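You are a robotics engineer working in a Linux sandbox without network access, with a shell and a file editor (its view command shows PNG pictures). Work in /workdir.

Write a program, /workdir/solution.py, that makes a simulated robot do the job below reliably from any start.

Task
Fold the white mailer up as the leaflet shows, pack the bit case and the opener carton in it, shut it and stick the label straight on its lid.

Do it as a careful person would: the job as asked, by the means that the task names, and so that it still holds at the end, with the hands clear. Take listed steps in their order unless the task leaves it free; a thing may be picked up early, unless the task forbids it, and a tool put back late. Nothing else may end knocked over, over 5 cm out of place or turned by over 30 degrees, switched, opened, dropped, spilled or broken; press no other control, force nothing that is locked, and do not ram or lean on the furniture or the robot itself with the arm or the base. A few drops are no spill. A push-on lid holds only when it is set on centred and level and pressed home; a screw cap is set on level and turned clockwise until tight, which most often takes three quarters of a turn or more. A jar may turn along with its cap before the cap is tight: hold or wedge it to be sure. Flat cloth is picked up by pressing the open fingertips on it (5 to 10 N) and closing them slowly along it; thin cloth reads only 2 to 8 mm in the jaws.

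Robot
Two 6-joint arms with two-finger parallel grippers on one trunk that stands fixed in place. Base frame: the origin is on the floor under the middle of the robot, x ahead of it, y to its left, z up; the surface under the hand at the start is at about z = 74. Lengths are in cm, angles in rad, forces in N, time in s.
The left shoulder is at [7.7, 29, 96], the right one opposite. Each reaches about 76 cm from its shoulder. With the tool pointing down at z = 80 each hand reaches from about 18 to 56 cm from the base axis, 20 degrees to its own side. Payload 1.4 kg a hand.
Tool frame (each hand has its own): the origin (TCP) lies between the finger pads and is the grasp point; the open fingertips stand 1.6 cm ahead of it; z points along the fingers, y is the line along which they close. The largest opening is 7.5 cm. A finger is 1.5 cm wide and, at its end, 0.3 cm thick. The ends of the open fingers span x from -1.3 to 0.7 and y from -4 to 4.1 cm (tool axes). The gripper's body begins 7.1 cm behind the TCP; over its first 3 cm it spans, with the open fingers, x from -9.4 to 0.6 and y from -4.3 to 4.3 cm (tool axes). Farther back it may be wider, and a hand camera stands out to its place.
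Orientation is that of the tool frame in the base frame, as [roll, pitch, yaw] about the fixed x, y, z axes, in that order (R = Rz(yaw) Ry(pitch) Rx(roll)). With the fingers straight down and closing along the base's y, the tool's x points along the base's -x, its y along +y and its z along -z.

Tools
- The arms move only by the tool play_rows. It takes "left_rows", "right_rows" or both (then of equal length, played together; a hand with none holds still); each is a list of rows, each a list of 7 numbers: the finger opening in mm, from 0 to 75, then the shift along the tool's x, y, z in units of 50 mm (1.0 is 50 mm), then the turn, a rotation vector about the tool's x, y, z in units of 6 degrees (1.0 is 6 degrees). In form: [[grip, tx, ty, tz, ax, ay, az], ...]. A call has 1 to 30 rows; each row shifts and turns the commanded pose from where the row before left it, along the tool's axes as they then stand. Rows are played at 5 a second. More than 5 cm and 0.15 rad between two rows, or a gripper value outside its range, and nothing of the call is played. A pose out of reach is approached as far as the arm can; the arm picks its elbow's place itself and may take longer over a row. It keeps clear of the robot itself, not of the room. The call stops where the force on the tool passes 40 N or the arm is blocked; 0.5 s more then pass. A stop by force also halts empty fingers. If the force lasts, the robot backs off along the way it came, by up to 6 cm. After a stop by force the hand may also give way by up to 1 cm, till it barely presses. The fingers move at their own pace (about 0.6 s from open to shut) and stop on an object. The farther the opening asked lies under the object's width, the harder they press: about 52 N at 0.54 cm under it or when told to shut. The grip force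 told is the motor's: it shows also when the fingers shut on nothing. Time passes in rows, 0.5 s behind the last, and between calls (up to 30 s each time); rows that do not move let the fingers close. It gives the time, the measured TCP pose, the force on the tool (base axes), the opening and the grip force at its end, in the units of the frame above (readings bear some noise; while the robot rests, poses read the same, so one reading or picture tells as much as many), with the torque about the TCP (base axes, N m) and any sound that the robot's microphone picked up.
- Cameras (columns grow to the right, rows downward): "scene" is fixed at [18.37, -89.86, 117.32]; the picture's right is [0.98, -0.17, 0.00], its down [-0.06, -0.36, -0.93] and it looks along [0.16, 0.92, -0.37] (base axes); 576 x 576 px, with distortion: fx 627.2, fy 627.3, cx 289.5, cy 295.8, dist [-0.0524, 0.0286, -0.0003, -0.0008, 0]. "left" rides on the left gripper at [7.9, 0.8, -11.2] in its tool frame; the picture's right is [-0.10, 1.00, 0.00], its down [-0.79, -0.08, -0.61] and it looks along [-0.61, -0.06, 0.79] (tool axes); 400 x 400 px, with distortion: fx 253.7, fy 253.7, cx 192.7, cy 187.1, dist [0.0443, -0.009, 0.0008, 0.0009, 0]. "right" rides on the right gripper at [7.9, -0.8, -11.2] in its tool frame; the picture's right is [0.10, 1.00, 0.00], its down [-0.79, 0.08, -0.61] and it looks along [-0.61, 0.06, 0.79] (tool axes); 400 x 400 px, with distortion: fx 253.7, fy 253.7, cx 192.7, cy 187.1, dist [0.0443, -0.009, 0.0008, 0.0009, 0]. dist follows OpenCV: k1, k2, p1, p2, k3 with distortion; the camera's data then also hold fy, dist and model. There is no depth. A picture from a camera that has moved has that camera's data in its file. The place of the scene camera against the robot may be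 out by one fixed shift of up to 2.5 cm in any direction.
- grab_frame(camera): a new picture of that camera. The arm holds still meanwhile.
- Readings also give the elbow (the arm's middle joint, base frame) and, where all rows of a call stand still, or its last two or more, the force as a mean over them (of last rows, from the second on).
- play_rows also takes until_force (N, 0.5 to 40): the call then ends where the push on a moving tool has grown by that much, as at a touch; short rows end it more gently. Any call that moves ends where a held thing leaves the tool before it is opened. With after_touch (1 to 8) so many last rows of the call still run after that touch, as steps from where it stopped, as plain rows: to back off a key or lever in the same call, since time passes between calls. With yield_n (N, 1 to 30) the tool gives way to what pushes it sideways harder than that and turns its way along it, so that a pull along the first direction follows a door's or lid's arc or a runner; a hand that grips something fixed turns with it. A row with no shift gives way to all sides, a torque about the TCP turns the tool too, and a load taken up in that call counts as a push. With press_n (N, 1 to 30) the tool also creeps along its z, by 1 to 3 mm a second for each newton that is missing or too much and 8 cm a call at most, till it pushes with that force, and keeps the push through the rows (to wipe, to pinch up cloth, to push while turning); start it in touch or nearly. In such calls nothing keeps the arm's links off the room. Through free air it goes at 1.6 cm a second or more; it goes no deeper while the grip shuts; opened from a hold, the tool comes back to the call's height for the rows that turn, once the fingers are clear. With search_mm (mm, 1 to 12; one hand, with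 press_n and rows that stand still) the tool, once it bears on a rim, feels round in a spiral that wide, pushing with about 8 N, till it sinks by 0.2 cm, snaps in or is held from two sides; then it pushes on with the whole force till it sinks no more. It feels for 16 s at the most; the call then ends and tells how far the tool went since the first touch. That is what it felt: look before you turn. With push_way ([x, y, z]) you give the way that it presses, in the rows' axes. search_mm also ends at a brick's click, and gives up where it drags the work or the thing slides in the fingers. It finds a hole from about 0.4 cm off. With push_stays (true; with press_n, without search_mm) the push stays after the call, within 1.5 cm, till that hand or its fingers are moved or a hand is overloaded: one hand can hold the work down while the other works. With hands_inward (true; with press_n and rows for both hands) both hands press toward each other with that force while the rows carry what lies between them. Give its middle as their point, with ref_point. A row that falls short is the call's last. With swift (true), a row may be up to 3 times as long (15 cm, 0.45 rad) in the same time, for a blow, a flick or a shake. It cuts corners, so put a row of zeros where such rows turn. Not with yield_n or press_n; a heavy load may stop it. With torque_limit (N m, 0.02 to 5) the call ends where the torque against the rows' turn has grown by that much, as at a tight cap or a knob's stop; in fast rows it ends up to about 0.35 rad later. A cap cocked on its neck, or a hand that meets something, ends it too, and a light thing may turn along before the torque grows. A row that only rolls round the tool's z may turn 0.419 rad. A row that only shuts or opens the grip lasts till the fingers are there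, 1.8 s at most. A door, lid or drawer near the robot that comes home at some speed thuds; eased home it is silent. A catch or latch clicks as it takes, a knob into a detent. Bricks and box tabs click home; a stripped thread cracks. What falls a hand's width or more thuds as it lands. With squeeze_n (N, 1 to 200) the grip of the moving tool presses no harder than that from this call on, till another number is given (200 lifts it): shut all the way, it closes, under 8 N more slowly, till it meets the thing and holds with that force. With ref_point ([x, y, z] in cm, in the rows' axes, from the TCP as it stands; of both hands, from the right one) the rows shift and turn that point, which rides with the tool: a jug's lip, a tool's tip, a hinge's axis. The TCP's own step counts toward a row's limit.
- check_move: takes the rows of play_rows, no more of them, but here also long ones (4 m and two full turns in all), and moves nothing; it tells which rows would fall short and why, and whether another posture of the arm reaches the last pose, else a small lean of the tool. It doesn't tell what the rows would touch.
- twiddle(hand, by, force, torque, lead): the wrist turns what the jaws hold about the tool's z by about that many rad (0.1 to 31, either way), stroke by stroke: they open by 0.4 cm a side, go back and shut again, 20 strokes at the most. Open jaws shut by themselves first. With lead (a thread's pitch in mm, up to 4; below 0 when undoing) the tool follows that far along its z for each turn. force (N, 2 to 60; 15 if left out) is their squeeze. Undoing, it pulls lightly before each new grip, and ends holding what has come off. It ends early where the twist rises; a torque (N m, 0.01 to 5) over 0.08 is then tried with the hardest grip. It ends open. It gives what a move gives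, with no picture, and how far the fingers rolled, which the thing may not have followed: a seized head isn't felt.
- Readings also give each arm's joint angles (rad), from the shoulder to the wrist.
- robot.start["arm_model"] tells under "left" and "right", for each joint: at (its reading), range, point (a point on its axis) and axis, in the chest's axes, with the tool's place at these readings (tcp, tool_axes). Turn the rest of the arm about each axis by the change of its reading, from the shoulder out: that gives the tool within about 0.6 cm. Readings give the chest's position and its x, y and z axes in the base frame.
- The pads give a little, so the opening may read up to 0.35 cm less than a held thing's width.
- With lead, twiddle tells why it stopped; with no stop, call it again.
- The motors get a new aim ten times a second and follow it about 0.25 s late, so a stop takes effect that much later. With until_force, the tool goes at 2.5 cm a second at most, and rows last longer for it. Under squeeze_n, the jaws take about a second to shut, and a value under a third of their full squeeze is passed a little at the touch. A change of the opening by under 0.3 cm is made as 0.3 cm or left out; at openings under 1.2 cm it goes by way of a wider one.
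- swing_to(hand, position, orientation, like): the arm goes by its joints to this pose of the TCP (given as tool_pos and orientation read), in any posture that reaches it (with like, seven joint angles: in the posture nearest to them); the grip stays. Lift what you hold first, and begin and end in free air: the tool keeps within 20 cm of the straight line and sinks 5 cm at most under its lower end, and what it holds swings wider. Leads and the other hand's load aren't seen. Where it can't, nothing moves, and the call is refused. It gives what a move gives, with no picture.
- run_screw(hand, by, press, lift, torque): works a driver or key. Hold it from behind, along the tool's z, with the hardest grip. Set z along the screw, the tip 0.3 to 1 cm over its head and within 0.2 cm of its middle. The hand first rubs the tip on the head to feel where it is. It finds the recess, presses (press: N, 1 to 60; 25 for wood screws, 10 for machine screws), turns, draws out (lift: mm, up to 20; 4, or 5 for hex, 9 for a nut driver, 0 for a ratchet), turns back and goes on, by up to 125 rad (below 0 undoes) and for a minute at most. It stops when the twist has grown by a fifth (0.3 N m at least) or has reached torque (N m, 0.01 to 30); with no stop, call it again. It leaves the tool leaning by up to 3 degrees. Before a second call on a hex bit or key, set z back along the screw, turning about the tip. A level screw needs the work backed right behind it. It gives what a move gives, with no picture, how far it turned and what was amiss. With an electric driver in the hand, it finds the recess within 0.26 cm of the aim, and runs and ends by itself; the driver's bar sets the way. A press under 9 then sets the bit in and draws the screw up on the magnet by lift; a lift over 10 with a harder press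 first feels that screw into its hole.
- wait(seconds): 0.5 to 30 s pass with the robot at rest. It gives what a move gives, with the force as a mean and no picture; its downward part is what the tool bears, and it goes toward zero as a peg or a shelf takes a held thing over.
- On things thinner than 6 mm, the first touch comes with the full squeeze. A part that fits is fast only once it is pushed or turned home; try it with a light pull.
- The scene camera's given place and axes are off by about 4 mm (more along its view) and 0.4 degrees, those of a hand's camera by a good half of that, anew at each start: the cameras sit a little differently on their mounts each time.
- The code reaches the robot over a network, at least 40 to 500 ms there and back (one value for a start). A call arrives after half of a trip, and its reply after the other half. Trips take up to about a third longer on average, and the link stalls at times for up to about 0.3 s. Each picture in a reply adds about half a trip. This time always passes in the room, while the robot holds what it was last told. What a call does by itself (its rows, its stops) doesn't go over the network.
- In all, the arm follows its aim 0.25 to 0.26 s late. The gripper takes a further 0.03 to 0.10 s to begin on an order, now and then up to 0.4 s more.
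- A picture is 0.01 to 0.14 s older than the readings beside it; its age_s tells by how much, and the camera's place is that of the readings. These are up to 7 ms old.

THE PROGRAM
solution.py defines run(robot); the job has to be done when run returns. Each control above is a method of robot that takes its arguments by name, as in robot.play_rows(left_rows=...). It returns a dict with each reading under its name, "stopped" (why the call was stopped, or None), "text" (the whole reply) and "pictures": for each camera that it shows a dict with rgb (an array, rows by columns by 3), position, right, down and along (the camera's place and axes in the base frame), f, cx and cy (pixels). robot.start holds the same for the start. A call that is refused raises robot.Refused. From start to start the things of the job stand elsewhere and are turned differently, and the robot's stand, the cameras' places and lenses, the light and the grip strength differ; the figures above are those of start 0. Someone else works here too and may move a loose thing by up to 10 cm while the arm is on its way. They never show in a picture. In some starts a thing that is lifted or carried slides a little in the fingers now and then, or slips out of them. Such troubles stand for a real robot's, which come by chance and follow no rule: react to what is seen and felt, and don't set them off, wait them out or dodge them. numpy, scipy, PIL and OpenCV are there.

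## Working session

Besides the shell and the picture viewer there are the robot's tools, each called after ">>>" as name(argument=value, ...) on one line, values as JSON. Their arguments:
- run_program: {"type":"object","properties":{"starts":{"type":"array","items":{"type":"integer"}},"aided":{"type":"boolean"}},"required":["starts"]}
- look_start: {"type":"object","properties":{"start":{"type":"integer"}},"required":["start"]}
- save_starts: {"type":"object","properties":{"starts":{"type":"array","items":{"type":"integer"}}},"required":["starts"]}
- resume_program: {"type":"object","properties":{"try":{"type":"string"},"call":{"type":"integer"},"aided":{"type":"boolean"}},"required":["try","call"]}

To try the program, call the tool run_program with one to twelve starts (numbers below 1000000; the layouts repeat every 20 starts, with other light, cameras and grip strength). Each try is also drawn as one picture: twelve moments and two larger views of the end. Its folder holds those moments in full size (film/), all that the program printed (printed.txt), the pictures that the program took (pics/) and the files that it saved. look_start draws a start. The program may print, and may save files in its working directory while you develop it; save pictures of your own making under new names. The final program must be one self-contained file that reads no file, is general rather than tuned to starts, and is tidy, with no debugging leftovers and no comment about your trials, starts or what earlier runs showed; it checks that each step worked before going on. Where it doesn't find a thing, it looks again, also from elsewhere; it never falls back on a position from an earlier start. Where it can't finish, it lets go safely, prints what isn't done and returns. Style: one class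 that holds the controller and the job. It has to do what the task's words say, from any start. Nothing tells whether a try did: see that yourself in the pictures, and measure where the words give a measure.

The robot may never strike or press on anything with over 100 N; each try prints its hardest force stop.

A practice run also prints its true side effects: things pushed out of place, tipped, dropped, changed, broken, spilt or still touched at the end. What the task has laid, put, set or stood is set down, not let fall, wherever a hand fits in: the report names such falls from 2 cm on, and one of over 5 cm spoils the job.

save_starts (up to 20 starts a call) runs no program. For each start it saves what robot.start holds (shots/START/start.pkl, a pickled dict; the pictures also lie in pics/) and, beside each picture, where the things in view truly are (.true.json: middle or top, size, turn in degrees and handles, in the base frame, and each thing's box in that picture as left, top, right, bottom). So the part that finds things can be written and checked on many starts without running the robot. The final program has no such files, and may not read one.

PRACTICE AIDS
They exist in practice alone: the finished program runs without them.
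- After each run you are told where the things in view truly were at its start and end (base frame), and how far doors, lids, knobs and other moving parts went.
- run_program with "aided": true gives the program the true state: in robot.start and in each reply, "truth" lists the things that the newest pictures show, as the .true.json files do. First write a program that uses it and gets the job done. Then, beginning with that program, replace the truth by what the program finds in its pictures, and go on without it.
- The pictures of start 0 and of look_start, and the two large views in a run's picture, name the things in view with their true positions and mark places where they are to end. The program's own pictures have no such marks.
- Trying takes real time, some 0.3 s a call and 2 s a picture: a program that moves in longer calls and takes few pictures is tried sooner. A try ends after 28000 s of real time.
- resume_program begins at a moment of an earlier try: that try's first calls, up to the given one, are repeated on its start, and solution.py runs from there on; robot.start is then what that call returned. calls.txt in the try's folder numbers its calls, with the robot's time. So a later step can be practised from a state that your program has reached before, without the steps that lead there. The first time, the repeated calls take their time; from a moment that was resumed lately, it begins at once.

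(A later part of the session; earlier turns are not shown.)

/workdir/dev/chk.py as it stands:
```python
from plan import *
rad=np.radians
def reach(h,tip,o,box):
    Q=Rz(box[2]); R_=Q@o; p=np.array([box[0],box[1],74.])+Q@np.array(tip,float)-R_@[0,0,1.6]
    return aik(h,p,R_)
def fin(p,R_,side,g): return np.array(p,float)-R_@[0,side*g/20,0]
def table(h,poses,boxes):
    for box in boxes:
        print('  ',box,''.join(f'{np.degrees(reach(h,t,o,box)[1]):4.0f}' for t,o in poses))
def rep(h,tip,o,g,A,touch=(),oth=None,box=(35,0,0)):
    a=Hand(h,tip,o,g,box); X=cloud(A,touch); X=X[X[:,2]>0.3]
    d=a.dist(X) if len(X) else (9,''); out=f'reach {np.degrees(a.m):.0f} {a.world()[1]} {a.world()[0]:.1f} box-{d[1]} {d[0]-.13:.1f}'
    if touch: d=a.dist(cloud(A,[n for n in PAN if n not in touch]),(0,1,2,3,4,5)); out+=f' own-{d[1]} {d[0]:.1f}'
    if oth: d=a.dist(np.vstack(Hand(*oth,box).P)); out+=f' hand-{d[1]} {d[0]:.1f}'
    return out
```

```bash
cd /workdir; sed -n 291,600p dev/pipe.py; cat dev/endg.py
```

```text
    b.go(R,frontp(30,r=7.5)[:2],frontp(30)[:2])
    b.mv(R,*[frontp(a) for a in np.linspace(50,138,9)],frontp(146,14),frontp(top,N),step=1.5); b.snap('press')
    b.upd(b.robot.wait(seconds=6)); b.angles('held')
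    b.mv(R,*[frontp(a) for a in np.linspace(142,72,8)],step=2.5); b.snap('rel'); b.pic('scene')
def stepHome(b,h):
    sg=SG[h]; o=mo(h,-80,8,10); P=lambda z,F=0:([-0.3,sg*8.9,z],o,[0,0,-F])
    b.go(h,([-1,sg*11,10.5],mo(h,-40,20,0)),P(8.5),g=0)
    b.mv(h,P(6.7),P(6.7,24),step=0.5); b.snap('press')
    b.mv(h,P(9)); b.snap('rel')
def stepRoll2(b,h,X=-1,p=33,N=12):
    recentre(b)
    def J(P1,P2,step=0.5,**kw):
        w,g=b.jaws(h,P1,P2,pitch=p,X=X); b.mv(h,w,g=g,step=step,**kw); b.snap('r%.1f'%b.r[h+'_opening'])
    F=lambda *a:flapp(b,h,*a,g=65,X=X)
    b.mv(h,F(12,9,p,-20),g=65,step=1.2)
    b.mv(h,F(10,9.7,p,-15),F(7.5,9.7,p,-20),step=1.2); b.snap('c')
    b.mv(h,F(5.3,8.6,p,-22),F(4.0,7.0,p,-22),step=1.2); b.snap('d')
    J((4.0,5.8),(9.8,4.3)); J((4.6,4.2),(9.7,3.7)); J((5.2,3.2),(9.8,3.3)); J((6.0,2.4),(9.8,3.0)); J((6.8,2.5),(9.8,2.9)); J((7.5,2.75),(9.8,2.75)); J((8.1,2.9),(9.6,2.75))
    b.d(h,[0,0,0],g=0,squeeze_n=N); b.snap('shut%.2f'%b.r[h+'_opening'])
    w,g=b.jaws(h,(8.6,2.8),(9.45,2.8),pitch=p,X=X)
    b.mv(h,w); b.snap('level%.2f'%b.r[h+'_opening'])
    for dz in (0.6,1.2,1.8):
        b.mv(h,(w[0]-np.array([0,0,dz]),w[1]),step=0.3); b.snap('down%.2f'%b.r[h+'_opening']); log(said(b),b.r[h+'_contact_force'],b.where(h)[0])
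    b.mv(h,(w[0]-np.array([0,0,0.6]),w[1]),g=35,squeeze_n=200); b.snap('open'); b.d(h,[0,0,8]);  b.snap('up')
def stepRoll2(b,h,X=-1,p=33):
    recentre(b)
    def J(P1,P2,step=0.5,**kw):
        w,g=b.jaws(h,P1,P2,pitch=p,X=X); b.mv(h,w,g=g,step=step,**kw); b.snap('r%.1f'%b.r[h+'_opening'])
    F=lambda *a:flapp(b,h,*a,g=65,X=X)
    b.mv(h,F(12,9,p,-20),g=65,step=1.2)
    b.mv(h,F(10,9.7,p,-15),F(7.5,9.7,p,-20),step=1.2)
    b.mv(h,F(5.3,8.6,p,-22),F(4.0,7.0,p,-22),step=1.2); b.snap('d')
    J((4.0,5.8),(9.8,4.3)); J((4.6,4.2),(9.7,3.7)); J((5.2,3.2),(9.8,3.3)); J((6.0,2.4),(9.8,2.8)); J((6.8,2.3),(9.8,2.6))
def stepSeat(b,h,X=-1,p=33,N=14,z=2.4):
    Q=lambda y,z,r,F=0:([X,SG[h]*y,z],Rx(SG[h]*r)@ori(0,p,0),[0,0,-F])
    S=lambda t:(b.snap(t+'%.2f'%b.r[h+'_opening']),log(said(b),b.r[h+'_contact_force'],b.where(h)[0]))
    b.mv(h,Q(8.6,z,5),g=0); S('shut')
    b.mv(h,Q(8.8,z,0),Q(9.0,z,-6),step=0.1); S('roll')
    b.mv(h,Q(9.0,z,0),step=0.1); S('level')
    b.mv(h,Q(9.0,z,0),squeeze_n=N); S('light')
    for dz in (0.7,1.4):
        b.mv(h,Q(9.0,z-dz,0,12),step=0.3); S('down')
    b.mv(h,Q(9,z,0),g=35,squeeze_n=200); b.snap('open'); b.d(h,[0,0,8]);  b.snap('up')
def sidep(h,z=3,F=0,X=-1,p=33,y=9.0,r=0): return np.array([X,SG[h]*y,z]),Rx(SG[h]*r)@ori(0,p,0),[0,0,-F]
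def stepSwap(b,to=(38,15),a=0):
    recentre(b)
    b.mv(L,sidep(L,9),g=35); b.mv(L,sidep(L)); b.mv(L,sidep(L),g=0); b.snap('pinched')
    W=lambda th,F=0,r=3.2:wallp(R,th,F,r=r)
    b.mv(R,W(90),g=30); b.mv(R,W(90,r=9),([-8,-16,14],ori(45,20,0)),free=True); b.snap('free')
    b.mv(L,sidep(L,4)); setframe(b,to,a); b.mv(L,sidep(L,4),sidep(L,3),sidep(L,3,12),step=2); b.snap('carried')
def stepScoop2(b,h):
    k=OTH[h]; F=lambda *a,**kw:flapp(b,h,*a,**kw); recentre(b); p=b.where(k)[0]
    S=lambda z,F=0:sidep(k,z,F,X=p[0])
    b.mv(k,S(3),S(6.5)); b.snap('lifted')
    b.go(h,F(24,9,0,-30),F(25,3,0,-50),F(24,1.0,0,-50),g=0)
    b.mv(h,F(20.3,0.9,0,-50),step=1); b.snap('under')
    b.mv(k,S(3),S(3,15),step=1); b.snap('down')
    b.mv(h,F(19.8,1.8,0,-48),F(19,3,5,-42),F(17.8,4.8,18,-36),F(15.8,6.8,30,-30),step=1.2); b.snap('a')
    b.mv(h,F(13,8.7,33),step=1.2); b.snap('b')
def stepSeat(b,h,X=-1,p=33,N=14,z=2.4):
    Q=lambda y,z,r,F=0:sidep(h,z,F,X,p,y,r)
    S=lambda t:(b.snap(t+'%.2f'%b.r[h+'_opening']),log(said(b),b.r[h+'_contact_force'],b.where(h)[0]))
    b.mv(h,Q(8.6,z,5),g=0); S('shut')
    b.mv(h,Q(8.8,z,0),Q(9.0,z,-4),Q(9.0,z,0),step=0.1); S('level')
    b.mv(h,Q(9.0,z,0),squeeze_n=N)
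    b.mv(h,Q(9.0,z-1,0,14),step=0.3); S('down')
    b.mv(h,Q(9,z,0),g=35,squeeze_n=200); b.snap('open'); b.d(h,[0,0,8]);  b.snap('up')
from endg import lidf,wingp
def stepCentre(b,to=(35,0),a=0):
    b.mv(R,([-5,-42,16],ori(30,15,0)),free=True,step=4)
    recentre(b); X=b.where(L)[0][0]
    b.mv(L,sidep(L,3,X=X),sidep(L,4,X=X)); setframe(b,to,a); b.mv(L,sidep(L,4,X=X),sidep(L,3,X=X),step=2); b.mv(L,sidep(L,3,X=X),g=35); b.mv(L,sidep(L,11,X=X),free=True); b.snap('centred')
def stepPack(b,name,z,N,X=0.3):
    t=b.truth[name]; p=Rz(-b.a)@(np.array(t['centre'])-b.c); y=(t['yaw']-b.a+130)%180-130; o=ori(y,15,0); g=t['size'][1]*10
    at=lambda z:(np.array([p[0],p[1],z]),o)
    b.mv(L,(b.tip[L][0]+[0,4,2],None),at(10),at(4),g=75,free=True,step=4); b.mv(L,at(0.6),step=1); b.mv(L,at(0.6),g=0,squeeze_n=N); log('held',b.r['left_opening'],b.r['left_finger_force'])
    recentre(b); o2=ori(-90,15,0); w=b.r['left_opening']
    b.mv(L,(b.tip[L][0]+[0,0,10],None),([X,12,11],o2),([X,0,10],o2),step=3); b.mv(L,([X,0,z+0.55],o2),step=1.2)
    b.mv(L,([X,0,z+0.55],o2),g=w*10+10,squeeze_n=200); b.mv(L,([X,0,10],o2),free=True); log(name,Rz(-b.a)@(np.array(b.truth[name]['centre'])-b.c),b.truth[name]['yaw']-b.a,b.truth[name]['tilt'])
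def sqp(h,e,Y,n,g=None,s=5.2,p=60,f=15):
    sg=SG[h]; H0,S,N=lidf(e); o=Ry(90-e)@Rz(sg*f)@ori(-90*sg,p,0)
    if g is None: g=10*((8.15-Y)*np.sin(rad(f))+(n+0.2)*np.cos(rad(f)))
    return (H0+s*S+[0,sg*Y,0]+N*n-g/20*(N*np.cos(rad(f))-[0,sg*np.sin(rad(f)),0]),o),g
def stepWings(b):
    recentre(b); A=b.ang(); e=A['back']+A['lid']; W=lambda h,f,**k:wingp(h,e,f,p=-10,**k)
    up=lambda w,z:(w[0]+[0,0,z],w[1])
    b.two({L:[([-2,14,14],ori(-30,20,0)),up(W(L,28,dY=9),2),W(L,28,dY=5)],R:[([-2,-24,16],ori(30,20,0)),up(W(R,28,dY=9),2),W(R,28,dY=5)]},{L:75,R:75}); b.snap('ready')
    b.two({h:[W(h,28),W(h,35)] for h in H},step=1.2); b.snap('astride')
    b.two({h:[W(h,35)] for h in H},{L:0,R:0}); b.snap('pinched')
    b.two({L:[W(L,f) for f in np.linspace(45,125,9)],R:[W(R,40)]}); b.snap('L125'); b.upd(b.robot.wait(seconds=3))
    b.two({L:[W(L,f) for f in np.linspace(115,45,8)],R:[W(R,f) for f in np.linspace(40,110,8)]+[W(R,125)]}); b.snap('R125'); b.upd(b.robot.wait(seconds=3))
    b.two({L:[W(L,65)],R:[W(R,f) for f in np.linspace(115,65,6)]}); b.two({h:[W(h,65)] for h in H},{L:30,R:30})
    b.two({h:[W(h,65,d=8)] for h in H}); b.snap('wrenched'); b.pic('scene')
def stepSqueeze(b):
    recentre(b); A=b.ang(); e=A['back']+A['lid']
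    b.two({h:[(wingp(h,e,50,d=10,p=-10)[0],None),sqp(h,e,15,3.6,g=50)[0]] for h in H},{L:50,R:50}); b.snap('ready')
    b.two({h:[sqp(h,e,8.5,3.6,g=50)[0]] for h in H},step=1); b.snap('in')
    for Y,n in ((7,3.5),(5.8,2.8),(5,2),(4.6,1.3)):
        g=sqp(L,e,Y,n)[1]; b.two({h:[sqp(h,e,Y,n)[0]] for h in H},{L:g,R:g},step=0.5); b.snap('sq')
    b.upd(b.robot.wait(seconds=5))
    b.two({h:[sqp(h,e,5.8,2.8,g=50)[0],sqp(h,e,8,3.6,g=50)[0],sqp(h,e,14,3.6,g=50)[0]] for h in H},{L:50,R:50},step=1.2); b.snap('rel'); b.pic('scene')
from endg import tuckp
def stepTuck(b,to=(36,0),a=0,p=46):
    b.mv(R,([-3,-24,16],ori(30,15,0)),free=True); b.mv(R,([-3,-36,18],ori(60,30,0)),free=True)
    recentre(b); X=b.where(L)[0][0]
    b.mv(L,sidep(L,3,X=X),sidep(L,4,X=X)); setframe(b,to,a); b.mv(L,sidep(L,4,X=X),sidep(L,3,X=X),sidep(L,3,12,X=X),step=2); recentre(b)
    A=b.ang(); e=A['back']+A['lid']; T=lambda e,t,**k:tuckp(e,t,p=p,**k)
    b.go(R,T(e,32,r=4,Y=-16),T(e,32,r=2.2,Y=-11),g=75); b.mv(R,T(e,32),step=1.5); b.snap('astride')
    b.mv(R,T(e,32),g=0); b.snap('pinched')
    b.mv(R,*[T(e+(47-e)*k,32+78*k) for k in np.linspace(0.1,1,10)]); b.snap('folded'); b.upd(b.robot.wait(seconds=3))
    b.mv(R,*[T(47+(e-47)*k,110-48*k) for k in np.linspace(0.2,1,5)]); b.mv(R,T(e,62),g=30); b.mv(R,T(e,62,r=5,Y=-12),([-3,-30,16],ori(30,15,0)),free=True); b.snap('rel')
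    X=b.where(L)[0][0]; b.mv(L,sidep(L,3,X=X)); b.mv(L,sidep(L,3,X=X),g=35); b.mv(L,sidep(L,11,X=X),free=True)
def stepWings(b):
    recentre(b); A=b.ang(); e=A['back']+A['lid']; W=lambda h,f,**k:wingp(h,e,f,p=-3,s=5.3,**k)
    up=lambda w,z:(w[0]+[0,0,z],w[1])
    b.two({L:[([-2,14,14],ori(-30,20,0)),up(W(L,28,dY=9),2),W(L,28,dY=5)],R:[([-2,-24,16],ori(30,20,0)),up(W(R,28,dY=9),2),W(R,28,dY=5)]},{L:75,R:75})
    b.two({h:[W(h,28),W(h,35)] for h in H},step=1.2); b.snap('astride')
    b.two({h:[W(h,35)] for h in H},{L:0,R:0}); b.snap('pinched')
    b.two({L:[W(L,f) for f in np.linspace(45,120,9)],R:[W(R,40)]}); b.snap('L125'); b.upd(b.robot.wait(seconds=3))
    b.two({L:[W(L,f) for f in np.linspace(110,45,8)],R:[W(R,f) for f in np.linspace(40,110,8)]+[W(R,120)]}); b.snap('R125'); b.upd(b.robot.wait(seconds=3))
    b.two({L:[W(L,65)],R:[W(R,f) for f in np.linspace(110,65,6)]}); b.two({h:[W(h,65)] for h in H},{L:30,R:30})
    b.two({h:[W(h,65,d=8)] for h in H}); b.snap('wrenched')
def stepSqueeze(b,top=125):
    recentre(b); A=b.ang(); e=A['back']+A['lid']; S=lambda h,e,Y,n,g=None:sqp(h,e,Y,n,g,s=4.6,p=77,f=20)
    b.two({h:[(wingp(h,e,50,d=10,p=-10)[0],None),S(h,e,14,3.6,g=50)[0]] for h in H},{L:50,R:50}); b.snap('ready')
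    b.two({h:[S(h,e,8.5,3.6,g=50)[0]] for h in H},step=1); b.snap('in')
    for Y,n in ((7,3.5),(5.8,2.8),(5,2),(4.6,1.3)):
        g=S(L,e,Y,n)[1]; b.two({h:[S(h,e,Y,n)[0]] for h in H},{L:g,R:g},step=0.5); b.snap('sq')
    for e1,e2 in ((e+8,85),(93,top)):
        b.two({h:[S(h,x,4.6,1.3)[0] for x in np.linspace(e1,e2,5)] for h in H}); b.snap('fwd')
    b.upd(b.robot.wait(seconds=4))
    b.two({h:[S(h,top-5,5.8,2.8,g=50)[0],S(h,top-15,8,3.2,g=50)[0],S(h,top-15,14,3.2,g=50)[0]] for h in H},{L:50,R:50},step=1.2); b.snap('rel'); b.pic('scene')
def stepSqueeze(b,top=135):
    recentre(b); A=b.ang(); e=A['back']+A['lid']; S=lambda h,e,Y,n,g=None:sqp(h,e,Y,n,g,s=4.8,p=73,f=np.interp(e,[80,115],[12,0]))
    b.two({h:[(wingp(h,e,50,d=10,p=-10)[0],None),S(h,e,13.5,3.5,g=55)[0]] for h in H},{L:55,R:55}); b.snap('ready')
    b.two({h:[S(h,e,8.5,3.5,g=55)[0],S(h,e,6.1,3.3,g=55)[0]] for h in H},step=1); b.snap('in')
    for Y,n in ((5.6,2.8),(5,2),(4.6,1.3)):
        g=S(L,e,Y,n)[1]; b.two({h:[S(h,e,Y,n)[0]] for h in H},{L:g,R:g},step=0.5); b.snap('sq')
    for e1,e2 in ((e+8,85),(93,110),(115,top)):
        g=S(L,e2,4.6,1.3)[1]; b.two({h:[S(h,x,4.6,1.3)[0] for x in np.linspace(e1,e2,4)] for h in H},{L:g,R:g}); b.snap('fwd')
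    b.upd(b.robot.wait(seconds=4))
    b.two({h:[S(h,top-5,5.8,2.8,g=40)[0],S(h,top-15,8,3.2,g=40)[0],S(h,top-15,14,3.2,g=40)[0]] for h in H},{L:40,R:40},step=1.2); b.snap('rel'); b.pic('scene')
def pushp(e,s=5.5,F=0,Y=3.5,bw=85):
    H0,S,N=lidf(e,bw); return H0+s*S-N*0.55+[0,Y,0],ori(-90,45,0),[0,0,-F]
def tipp(e,t,bw=85):
    H0,S,N=lidf(e,bw); a=rad(e+t); return H0+10.43*S+5.7*np.array([np.cos(a),0,np.sin(a)])
def stepShut(b,e1=137):
    recentre(b); A=b.ang(); e=A['back']+A['lid']; t=A['tuck']; o=ori(90,45,0)
    G=lambda t,dx=0:(tipp(e1,t)+[-0.4+dx,-3.5,-1.3],o)
    b.go(L,*jw(b,L,([8,16,14],pushp(0)[1])),pushp(e-25)[:2],g=0)
    b.go(R,*jw(b,R,([-8,-16,12],o)),G(t,-2.5),g=0)
    b.mv(L,*[pushp(x) for x in np.linspace(e-10,e1,6)],step=1); b.snap('pushed')
    b.mv(R,G(t,-0.3),*[G(x) for x in np.linspace(t,85,4)],step=0.8); b.snap('85')
    b.mv(R,*[G(x) for x in np.linspace(90,106,3)],step=0.8); b.snap('106'); b.pic('scene')
    b.mv(L,*[pushp(x) for x in np.linspace(e1+5,152,3)],step=0.5); b.snap('152')
    b.mv(L,*[pushp(x) for x in np.linspace(157,165,2)],step=0.5); b.snap('165')
    b.mv(R,(b.tip[R][0]+[-3,0,1],o),([-8,-14,12],o),free=True); b.snap('off')
    b.mv(L,pushp(172),pushp(180),pushp(180,F=12),step=0.5); b.snap('down')
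    b.mv(L,pushp(170,9),pushp(180,9),pushp(180,9,15),step=1); b.snap('down'); b.upd(b.robot.wait(seconds=6))
    b.mv(L,pushp(180,9),pushp(160,9),pushp(130,9),step=0.7); b.snap('rel'); b.upd(b.robot.wait(seconds=3)); b.snap('later'); b.pic('scene')
def jw(b,h,w,n=6):
    """way points from the present command to w, straight in joint space"""
    Q=Rz(b.a); f=lambda w:aik(h,b.c+Q@np.array(w[0],float)-Q@w[1]@[0,0,1.6],Q@w[1])[0]
    q0,q1=f(b.tip[h]),f(w); out=[]
    for k in np.arange(1,n+1)/n:
        p,R_=afk(h,q0+(q1-q0)*k); out.append((Q.T@(p+R_@[0,0,1.6]-b.c),Q.T@R_))
    return out
def guidep(e,t,r=3.6,bw=85,Y=0):
    H0,S,N=lidf(e,bw); a=rad(e+t); u=np.array([np.cos(a),0,np.sin(a)]); m=np.array([np.sin(a),0,-np.cos(a)])
    return H0+10.43*S+r*u+m*np.interp(e+t,[180,250],[0.6,0.45])+[0,Y,0],Ry(-np.interp(e+t,[190,240],[0,15]))@ori(90,45,0)
def stepShut(b):
    recentre(b); A=b.ang(); e=A['back']+A['lid']; t=A['tuck']; o=ori(-90,45,0)
    b.go(L,*jw(b,L,([11,16,11],o)),g=0)
    p,q=guidep(e,t); b.go(R,*jw(b,R,(p+[0,-14,1],q)),(p+[0,-4,2],q),g=0)
    b.mv(R,(p+[0,0,0.7],q),*[guidep(x,t+(x-e)*0.25) for x in np.linspace(e,135,6)],step=1); b.snap('135'); t=t+(135-e)*0.25
    b.go(L,([9,2,5],o),([7.5,-1,2.5],o)); b.mv(L,([6.8,-1,2.5],o),step=0.5); b.snap('backed')
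    b.mv(R,*[guidep(135+(x-t)*0.15,x) for x in np.linspace(t,106,6)],step=0.7); b.snap('106'); b.pic('scene')
    b.mv(R,guidep(146,106),guidep(151,105),step=0.5); b.snap('151')
    b.mv(R,guidep(156,103),guidep(159,101),step=0.5); b.snap('159'); b.pic('scene')
    b.mv(R,(b.tip[R][0]+[-1.5,0,0.3],None),step=0.5); b.snap('off')
    q=ori(90,35,0); b.mv(R,([-6.5,0,13],q),([-3,0,12.5],q),free=True); b.snap('over')
    b.mv(L,([9,6,5],o),([9,18,12],o),free=True)
    b.mv(R,([-3,0,10],q),([-3.5,0,7],q),step=0.7); b.snap('down'); b.mv(R,([-3.5,0,6.9],q,[0,0,-15])); b.snap('pressed'); b.upd(b.robot.wait(seconds=6))
    b.mv(R,([-3.5,0,7],q),([-3.5,0,12],q),step=0.7); b.snap('rel'); b.upd(b.robot.wait(seconds=3)); b.snap('later'); b.pic('scene')
def stepShut(b):
    b.pic('scene'); recentre(b); A=b.ang(); e=A['back']+A['lid']; t=A['tuck']; o=Ry(28)@ori(-90,45,0); b.snap('start')
    p,q=guidep(e,t)
    b.go(L,*jw(b,L,([12,14,9],ori(-90,45,0))),([12,6,6],Ry(10)@ori(-90,45,0)),([10,1,4],o),g=0)
    b.go(R,*jw(b,R,(p+[0,-14,1],q)),(p+[0,-4,2],q),g=0)
    b.mv(R,(p+[0,0,0.7],q),*[guidep(x,t+(x-e)*0.25) for x in np.linspace(e,135,6)],step=1); b.pic('scene'); b.snap('135'); t=t+(135-e)*0.25
    b.mv(L,([7.5,0,2.5],o),([6.3,0,2.5],o),step=0.7); b.snap('backed')
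    b.mv(R,*[guidep(135+(x-t)*0.15,x) for x in np.linspace(t,106,6)],step=0.7); b.pic('scene'); b.snap('106')
    b.mv(R,guidep(146,106),guidep(151,105),step=0.5); b.snap('151')
    b.mv(R,guidep(156,103),guidep(159,101),step=0.5); b.pic('scene'); b.snap('159')
    b.todo('in5')
    b.mv(R,(b.tip[R][0]+[-1.5,0,0.3],None),step=0.5); b.snap('off')
    q=ori(90,35,0); b.mv(R,([-6.5,0,13],q),([-3,0,12.5],q),free=True); b.snap('over')
    b.mv(R,([-3,0,10],q),([-3.5,0,7],q),step=0.7); b.snap('down'); b.mv(R,([-3.5,0,6.9],q,[0,0,-15])); b.snap('pressed'); b.upd(b.robot.wait(seconds=6))
    b.mv(R,([-3.5,0,7],q),([-3.5,0,12],q),step=0.7); b.snap('rel'); b.upd(b.robot.wait(seconds=3)); b.pic('scene'); b.snap('later')
def stepShut(b):
    b.pic('scene'); recentre(b); A=b.ang(); e=A['back']+A['lid']; t=A['tuck']; o=Ry(28)@ori(-90,45,0); b.snap('start')
    p,q=guidep(e,t,r=2)
    b.go(L,*jw(b,L,([12,14,9],ori(-90,45,0))),([12,6,6],Ry(10)@ori(-90,45,0)),([10,1,4],o),g=0)
    b.go(R,*jw(b,R,(p+[0,-14,1],q)),(p+[0,-4,2],q),g=0)
    b.mv(L,([7.5,0,2.5],o),([6.3,0,2.5],o),step=0.7); b.snap('backed')
    b.mv(R,(p+[0,0,0.7],q))
    for x in np.linspace(e,145,9):
        b.mv(R,guidep(x,t+(x-e)*0.25,r=2),step=1); b.snap('%d'%x)
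    b.pic('right'); b.pic('left')
def pushp(e,s=8,F=0,Y=1.2,bw=87,off=0.6):
    H0,S,N=lidf(e,bw); return H0+s*S-N*off+[0,Y,0],ori(-90,45,0),[0,0,-F]
def stepShut(b):
    b.pic('scene'); recentre(b); A=b.ang(); e=A['back']+A['lid']; t=A['tuck']; b.snap('start')
    G=lambda e,t,r=3.8:guidep(e,t,r,bw=87,Y=-1.2)
    p,q=G(e,t,1.2)
    b.go(L,*jw(b,L,([10,12,14],ori(-90,45,0))),pushp(e,off=2.5)[:2],g=0)
    b.go(R,*jw(b,R,(p+[0,-14,1],q)),(p+[0,-4,2],q),g=0)
    b.mv(R,(p+[0,0,0.7],q),*[G(x,t+(x-e)*0.35,1.2) for x in np.linspace(e,126,5)],step=1); b.snap('126')
    b.mv(L,pushp(122,off=2),pushp(122),pushp(128),step=0.8); b.snap('L128')
    b.two({L:[pushp(x) for x in (132,136,140)],R:[G(x,t+8,1.2) for x in (130,132,134)]},step=0.8); b.snap('140')
    b.mv(R,G(136,t-12,2.5),G(140,t-10),G(140,t),step=1); b.snap('moved')
    b.mv(R,*[G(140,x) for x in np.linspace(t,106,6)],step=0.7); b.pic('scene'); b.snap('106')
    for x,y in ((146,106),(151,106),(156,104),(160,102)):
        b.two({L:[pushp(x)],R:[G(x,y)]},step=0.5); b.snap('%d'%x)
    b.todo('in5')
    b.mv(R,(b.tip[R][0]+[-1.5,0,0.3],None),([-8,-8,12],None),step=1); b.snap('off')
    b.mv(L,pushp(167),pushp(174),step=0.5); b.snap('174'); b.mv(L,pushp(180),pushp(180,F=15),step=0.5); b.snap('pressed'); log(said(b)); b.upd(b.robot.wait(seconds=6))
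    b.mv(L,pushp(180),pushp(170),step=0.5); b.snap('rel'); b.mv(L,pushp(160),pushp(130),step=0.7); b.snap('rel'); b.upd(b.robot.wait(seconds=3)); b.pic('scene'); b.snap('later')
def labo(beta,gam,side):
    z=np.array([1,0,0.]); x=np.array([0,side,0.]); return Ry(beta)@Rz(gam)@np.c_[x,np.cross(z,x),z]
def lab(b,tag):
    t=b.truth['label']; log('    label',tag,Rz(-b.a)@(np.array(t['centre'])-b.c),t['yaw']+90-b.a,t['tilt'],t['foot_top_z'],t['size'],'' if 'label' in b.fresh else '?',said(b))
def stepPeel(b,beta=30,gam=25,side=1,grip=1.5):
    t=b.truth['label']; setframe(b,t['centre'],t['yaw']+90); o=labo(beta,gam,side); p=np.array([-4+grip,0,7.5])
    b.mv(R,*jw(b,R,(p+[-4,0,8],o)),(p+[-4,0,0.8],o),g=30,free=True); b.pic('right')
    b.mv(R,(p+[-2,0,0.3],o),(p,o),step=0.8); b.pic('right'); lab(b,'around')
    b.mv(R,(p,o),g=0); b.pic('right'); lab(b,'pinched')
    for d in ([0,0,1],[0.3,0,2.5],[0.8,0,4.5],[1,0,7],[0,0,10]):
        b.mv(R,(p+d,o),step=0.6); b.pic('right'); lab(b,str(d))
    b.pic('scene')
def stepStick(b,beta=33,gam=25,side=1,grip=1.5):
    m=b.truth['white mailer']; setframe(b,m['centre'],m['yaw']+90); o=labo(beta,gam,side); Lf=8-grip; z0=6.45; Y=-1.75
    P=lambda h:(np.array([4-np.sqrt(Lf**2-min(h,4.0)**2),Y,z0+h]),o)
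    b.mv(R,*jw(b,R,P(8)),free=True); lab(b,'over'); b.pic('left')
    for h in (4.2,3.4,2.4,1.4,0.7):
        b.mv(R,P(h),step=0.5); lab(b,str(h))
    b.pic('left'); b.pic('right')
    q=ori(-90,40,0); Q=lambda x,y=Y,z=0,F=0:([x,y,z0+0.4+z],q,[0,0,-F])
    b.go(L,Q(3,8,5),Q(2.8,z=2),g=0); b.mv(L,Q(2.8),Q(2.8,F=6),step=0.6); lab(b,'held'); b.snap('held'); b.pic('left')
    b.todo('held')
    b.mv(R,P(1.2),g=12); lab(b,'open'); b.pic('left')
    for d in (1,2,4):
        b.mv(R,(P(1.2)[0]+[-d,0,0.2*d],o),step=0.5); lab(b,'out')
    b.pic('left'); b.mv(R,*jw(b,R,([-3,-25,16],ori(30,30,0))),free=True)
    b.mv(L,Q(2.8,F=4),Q(-3.3,F=4),step=0.8); lab(b,'wiped'); b.mv(L,Q(-3.3),Q(-3,z=3),Q(0,10,8),free=True); b.pic('left'); lab(b,'end'); b.snap('end')
from chk import *
L,R='left','right'
def lidf(e,bw=84):
    return np.array([5.4+6.32*np.cos(rad(bw)),0,0.13+6.32*np.sin(rad(bw))]),np.array([np.cos(rad(e)),0,np.sin(rad(e))]),np.array([-np.sin(rad(e)),0,np.cos(rad(e))])
def wingp(h,e,phi,d=1.8,s=6.0,p=0,dY=0):
    sg=SG[h]; H0,S,N=lidf(e)
    return H0+s*S+[0,sg*(8.15+dY+d*np.cos(rad(phi))),0]+N*d*np.sin(rad(phi)),Ry(-e)@Rx(sg*(phi-90))@ori(0,p,0)
def squeezep(h,e,Y,n1,n0=-0.5,s=6.0,p=50):
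    sg=SG[h]; H0,S,N=lidf(e)
    return (H0+s*S+[0,sg*Y,0]+N*(n1+n0)/2,Ry(90-e)@ori(-90*sg,p,0)),10*(n1-n0)
if __name__=='__main__':
    B=[(34,4,0),(36,4,0),(38,4,0),(40,4,0)]
    for p in (-20,-10,0):
        print('wrench p',p)
        for h in (L,R): table(h,[wingp(h,e,f,p=p) for e in (54,65) for f in (30,60,90,125)],B[::2])
    for p in (40,55,70,85):
        print('squeeze p',p)
        for h in (L,R): table(h,[squeezep(h,e,Y,3,p=p)[0] for e in (54,65,75) for Y in (14,4.5)],B[::2])
    A=dict(front=87,back=84,lid=-30,**{k+n:90 for k in 'LR' for n in ('fear','bear','outer','top','inner')})
    for p in (-10,0):
      for f,f2 in ((30,30),(60,40),(90,40),(125,40),(85,85)):
        print(p,f,rep(L,*wingp(L,54,f,p=p),0,{**A,'Lwing':f,'Rwing':f2},('Lwing',),(R,*wingp(R,54,f2,p=p),0),(36,4,0)))
    for p in (55,70):
      for Y,n,w in ((12,3.3,65),(6,2.8,127),(4.6,1.3,160)):
        t,g=squeezep(L,54,Y,n,p=p); print(p,Y,rep(L,*t,int(g),{**A,'Lwing':w,'Rwing':w},('Lwing','lid'),(R,*squeezep(R,54,Y,n,p=p)[0],int(g)),(36,4,0)))
def tuckp(e,t,r=2.2,Y=-3.5,p=35):
    H0,S,N=lidf(e); a=rad(e+t)
    return H0+10.43*S+r*np.array([np.cos(a),0,np.sin(a)])+[0,Y,0],Ry(90-e-t)@ori(90,p,0)
def sqp(h,e,Y,n,g=None,s=5.2,p=60,f=15):
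    sg=SG[h]; H0,S,N=lidf(e); o=Ry(90-e)@Rz(sg*f)@ori(-90*sg,p,0)
    if g is None: g=10*((8.15-Y)*np.sin(rad(f))+(n+0.2)*np.cos(rad(f)))
    return (H0+s*S+[0,sg*Y,0]+N*n-g/20*(N*np.cos(rad(f))-[0,sg*np.sin(rad(f)),0]),o),g
```

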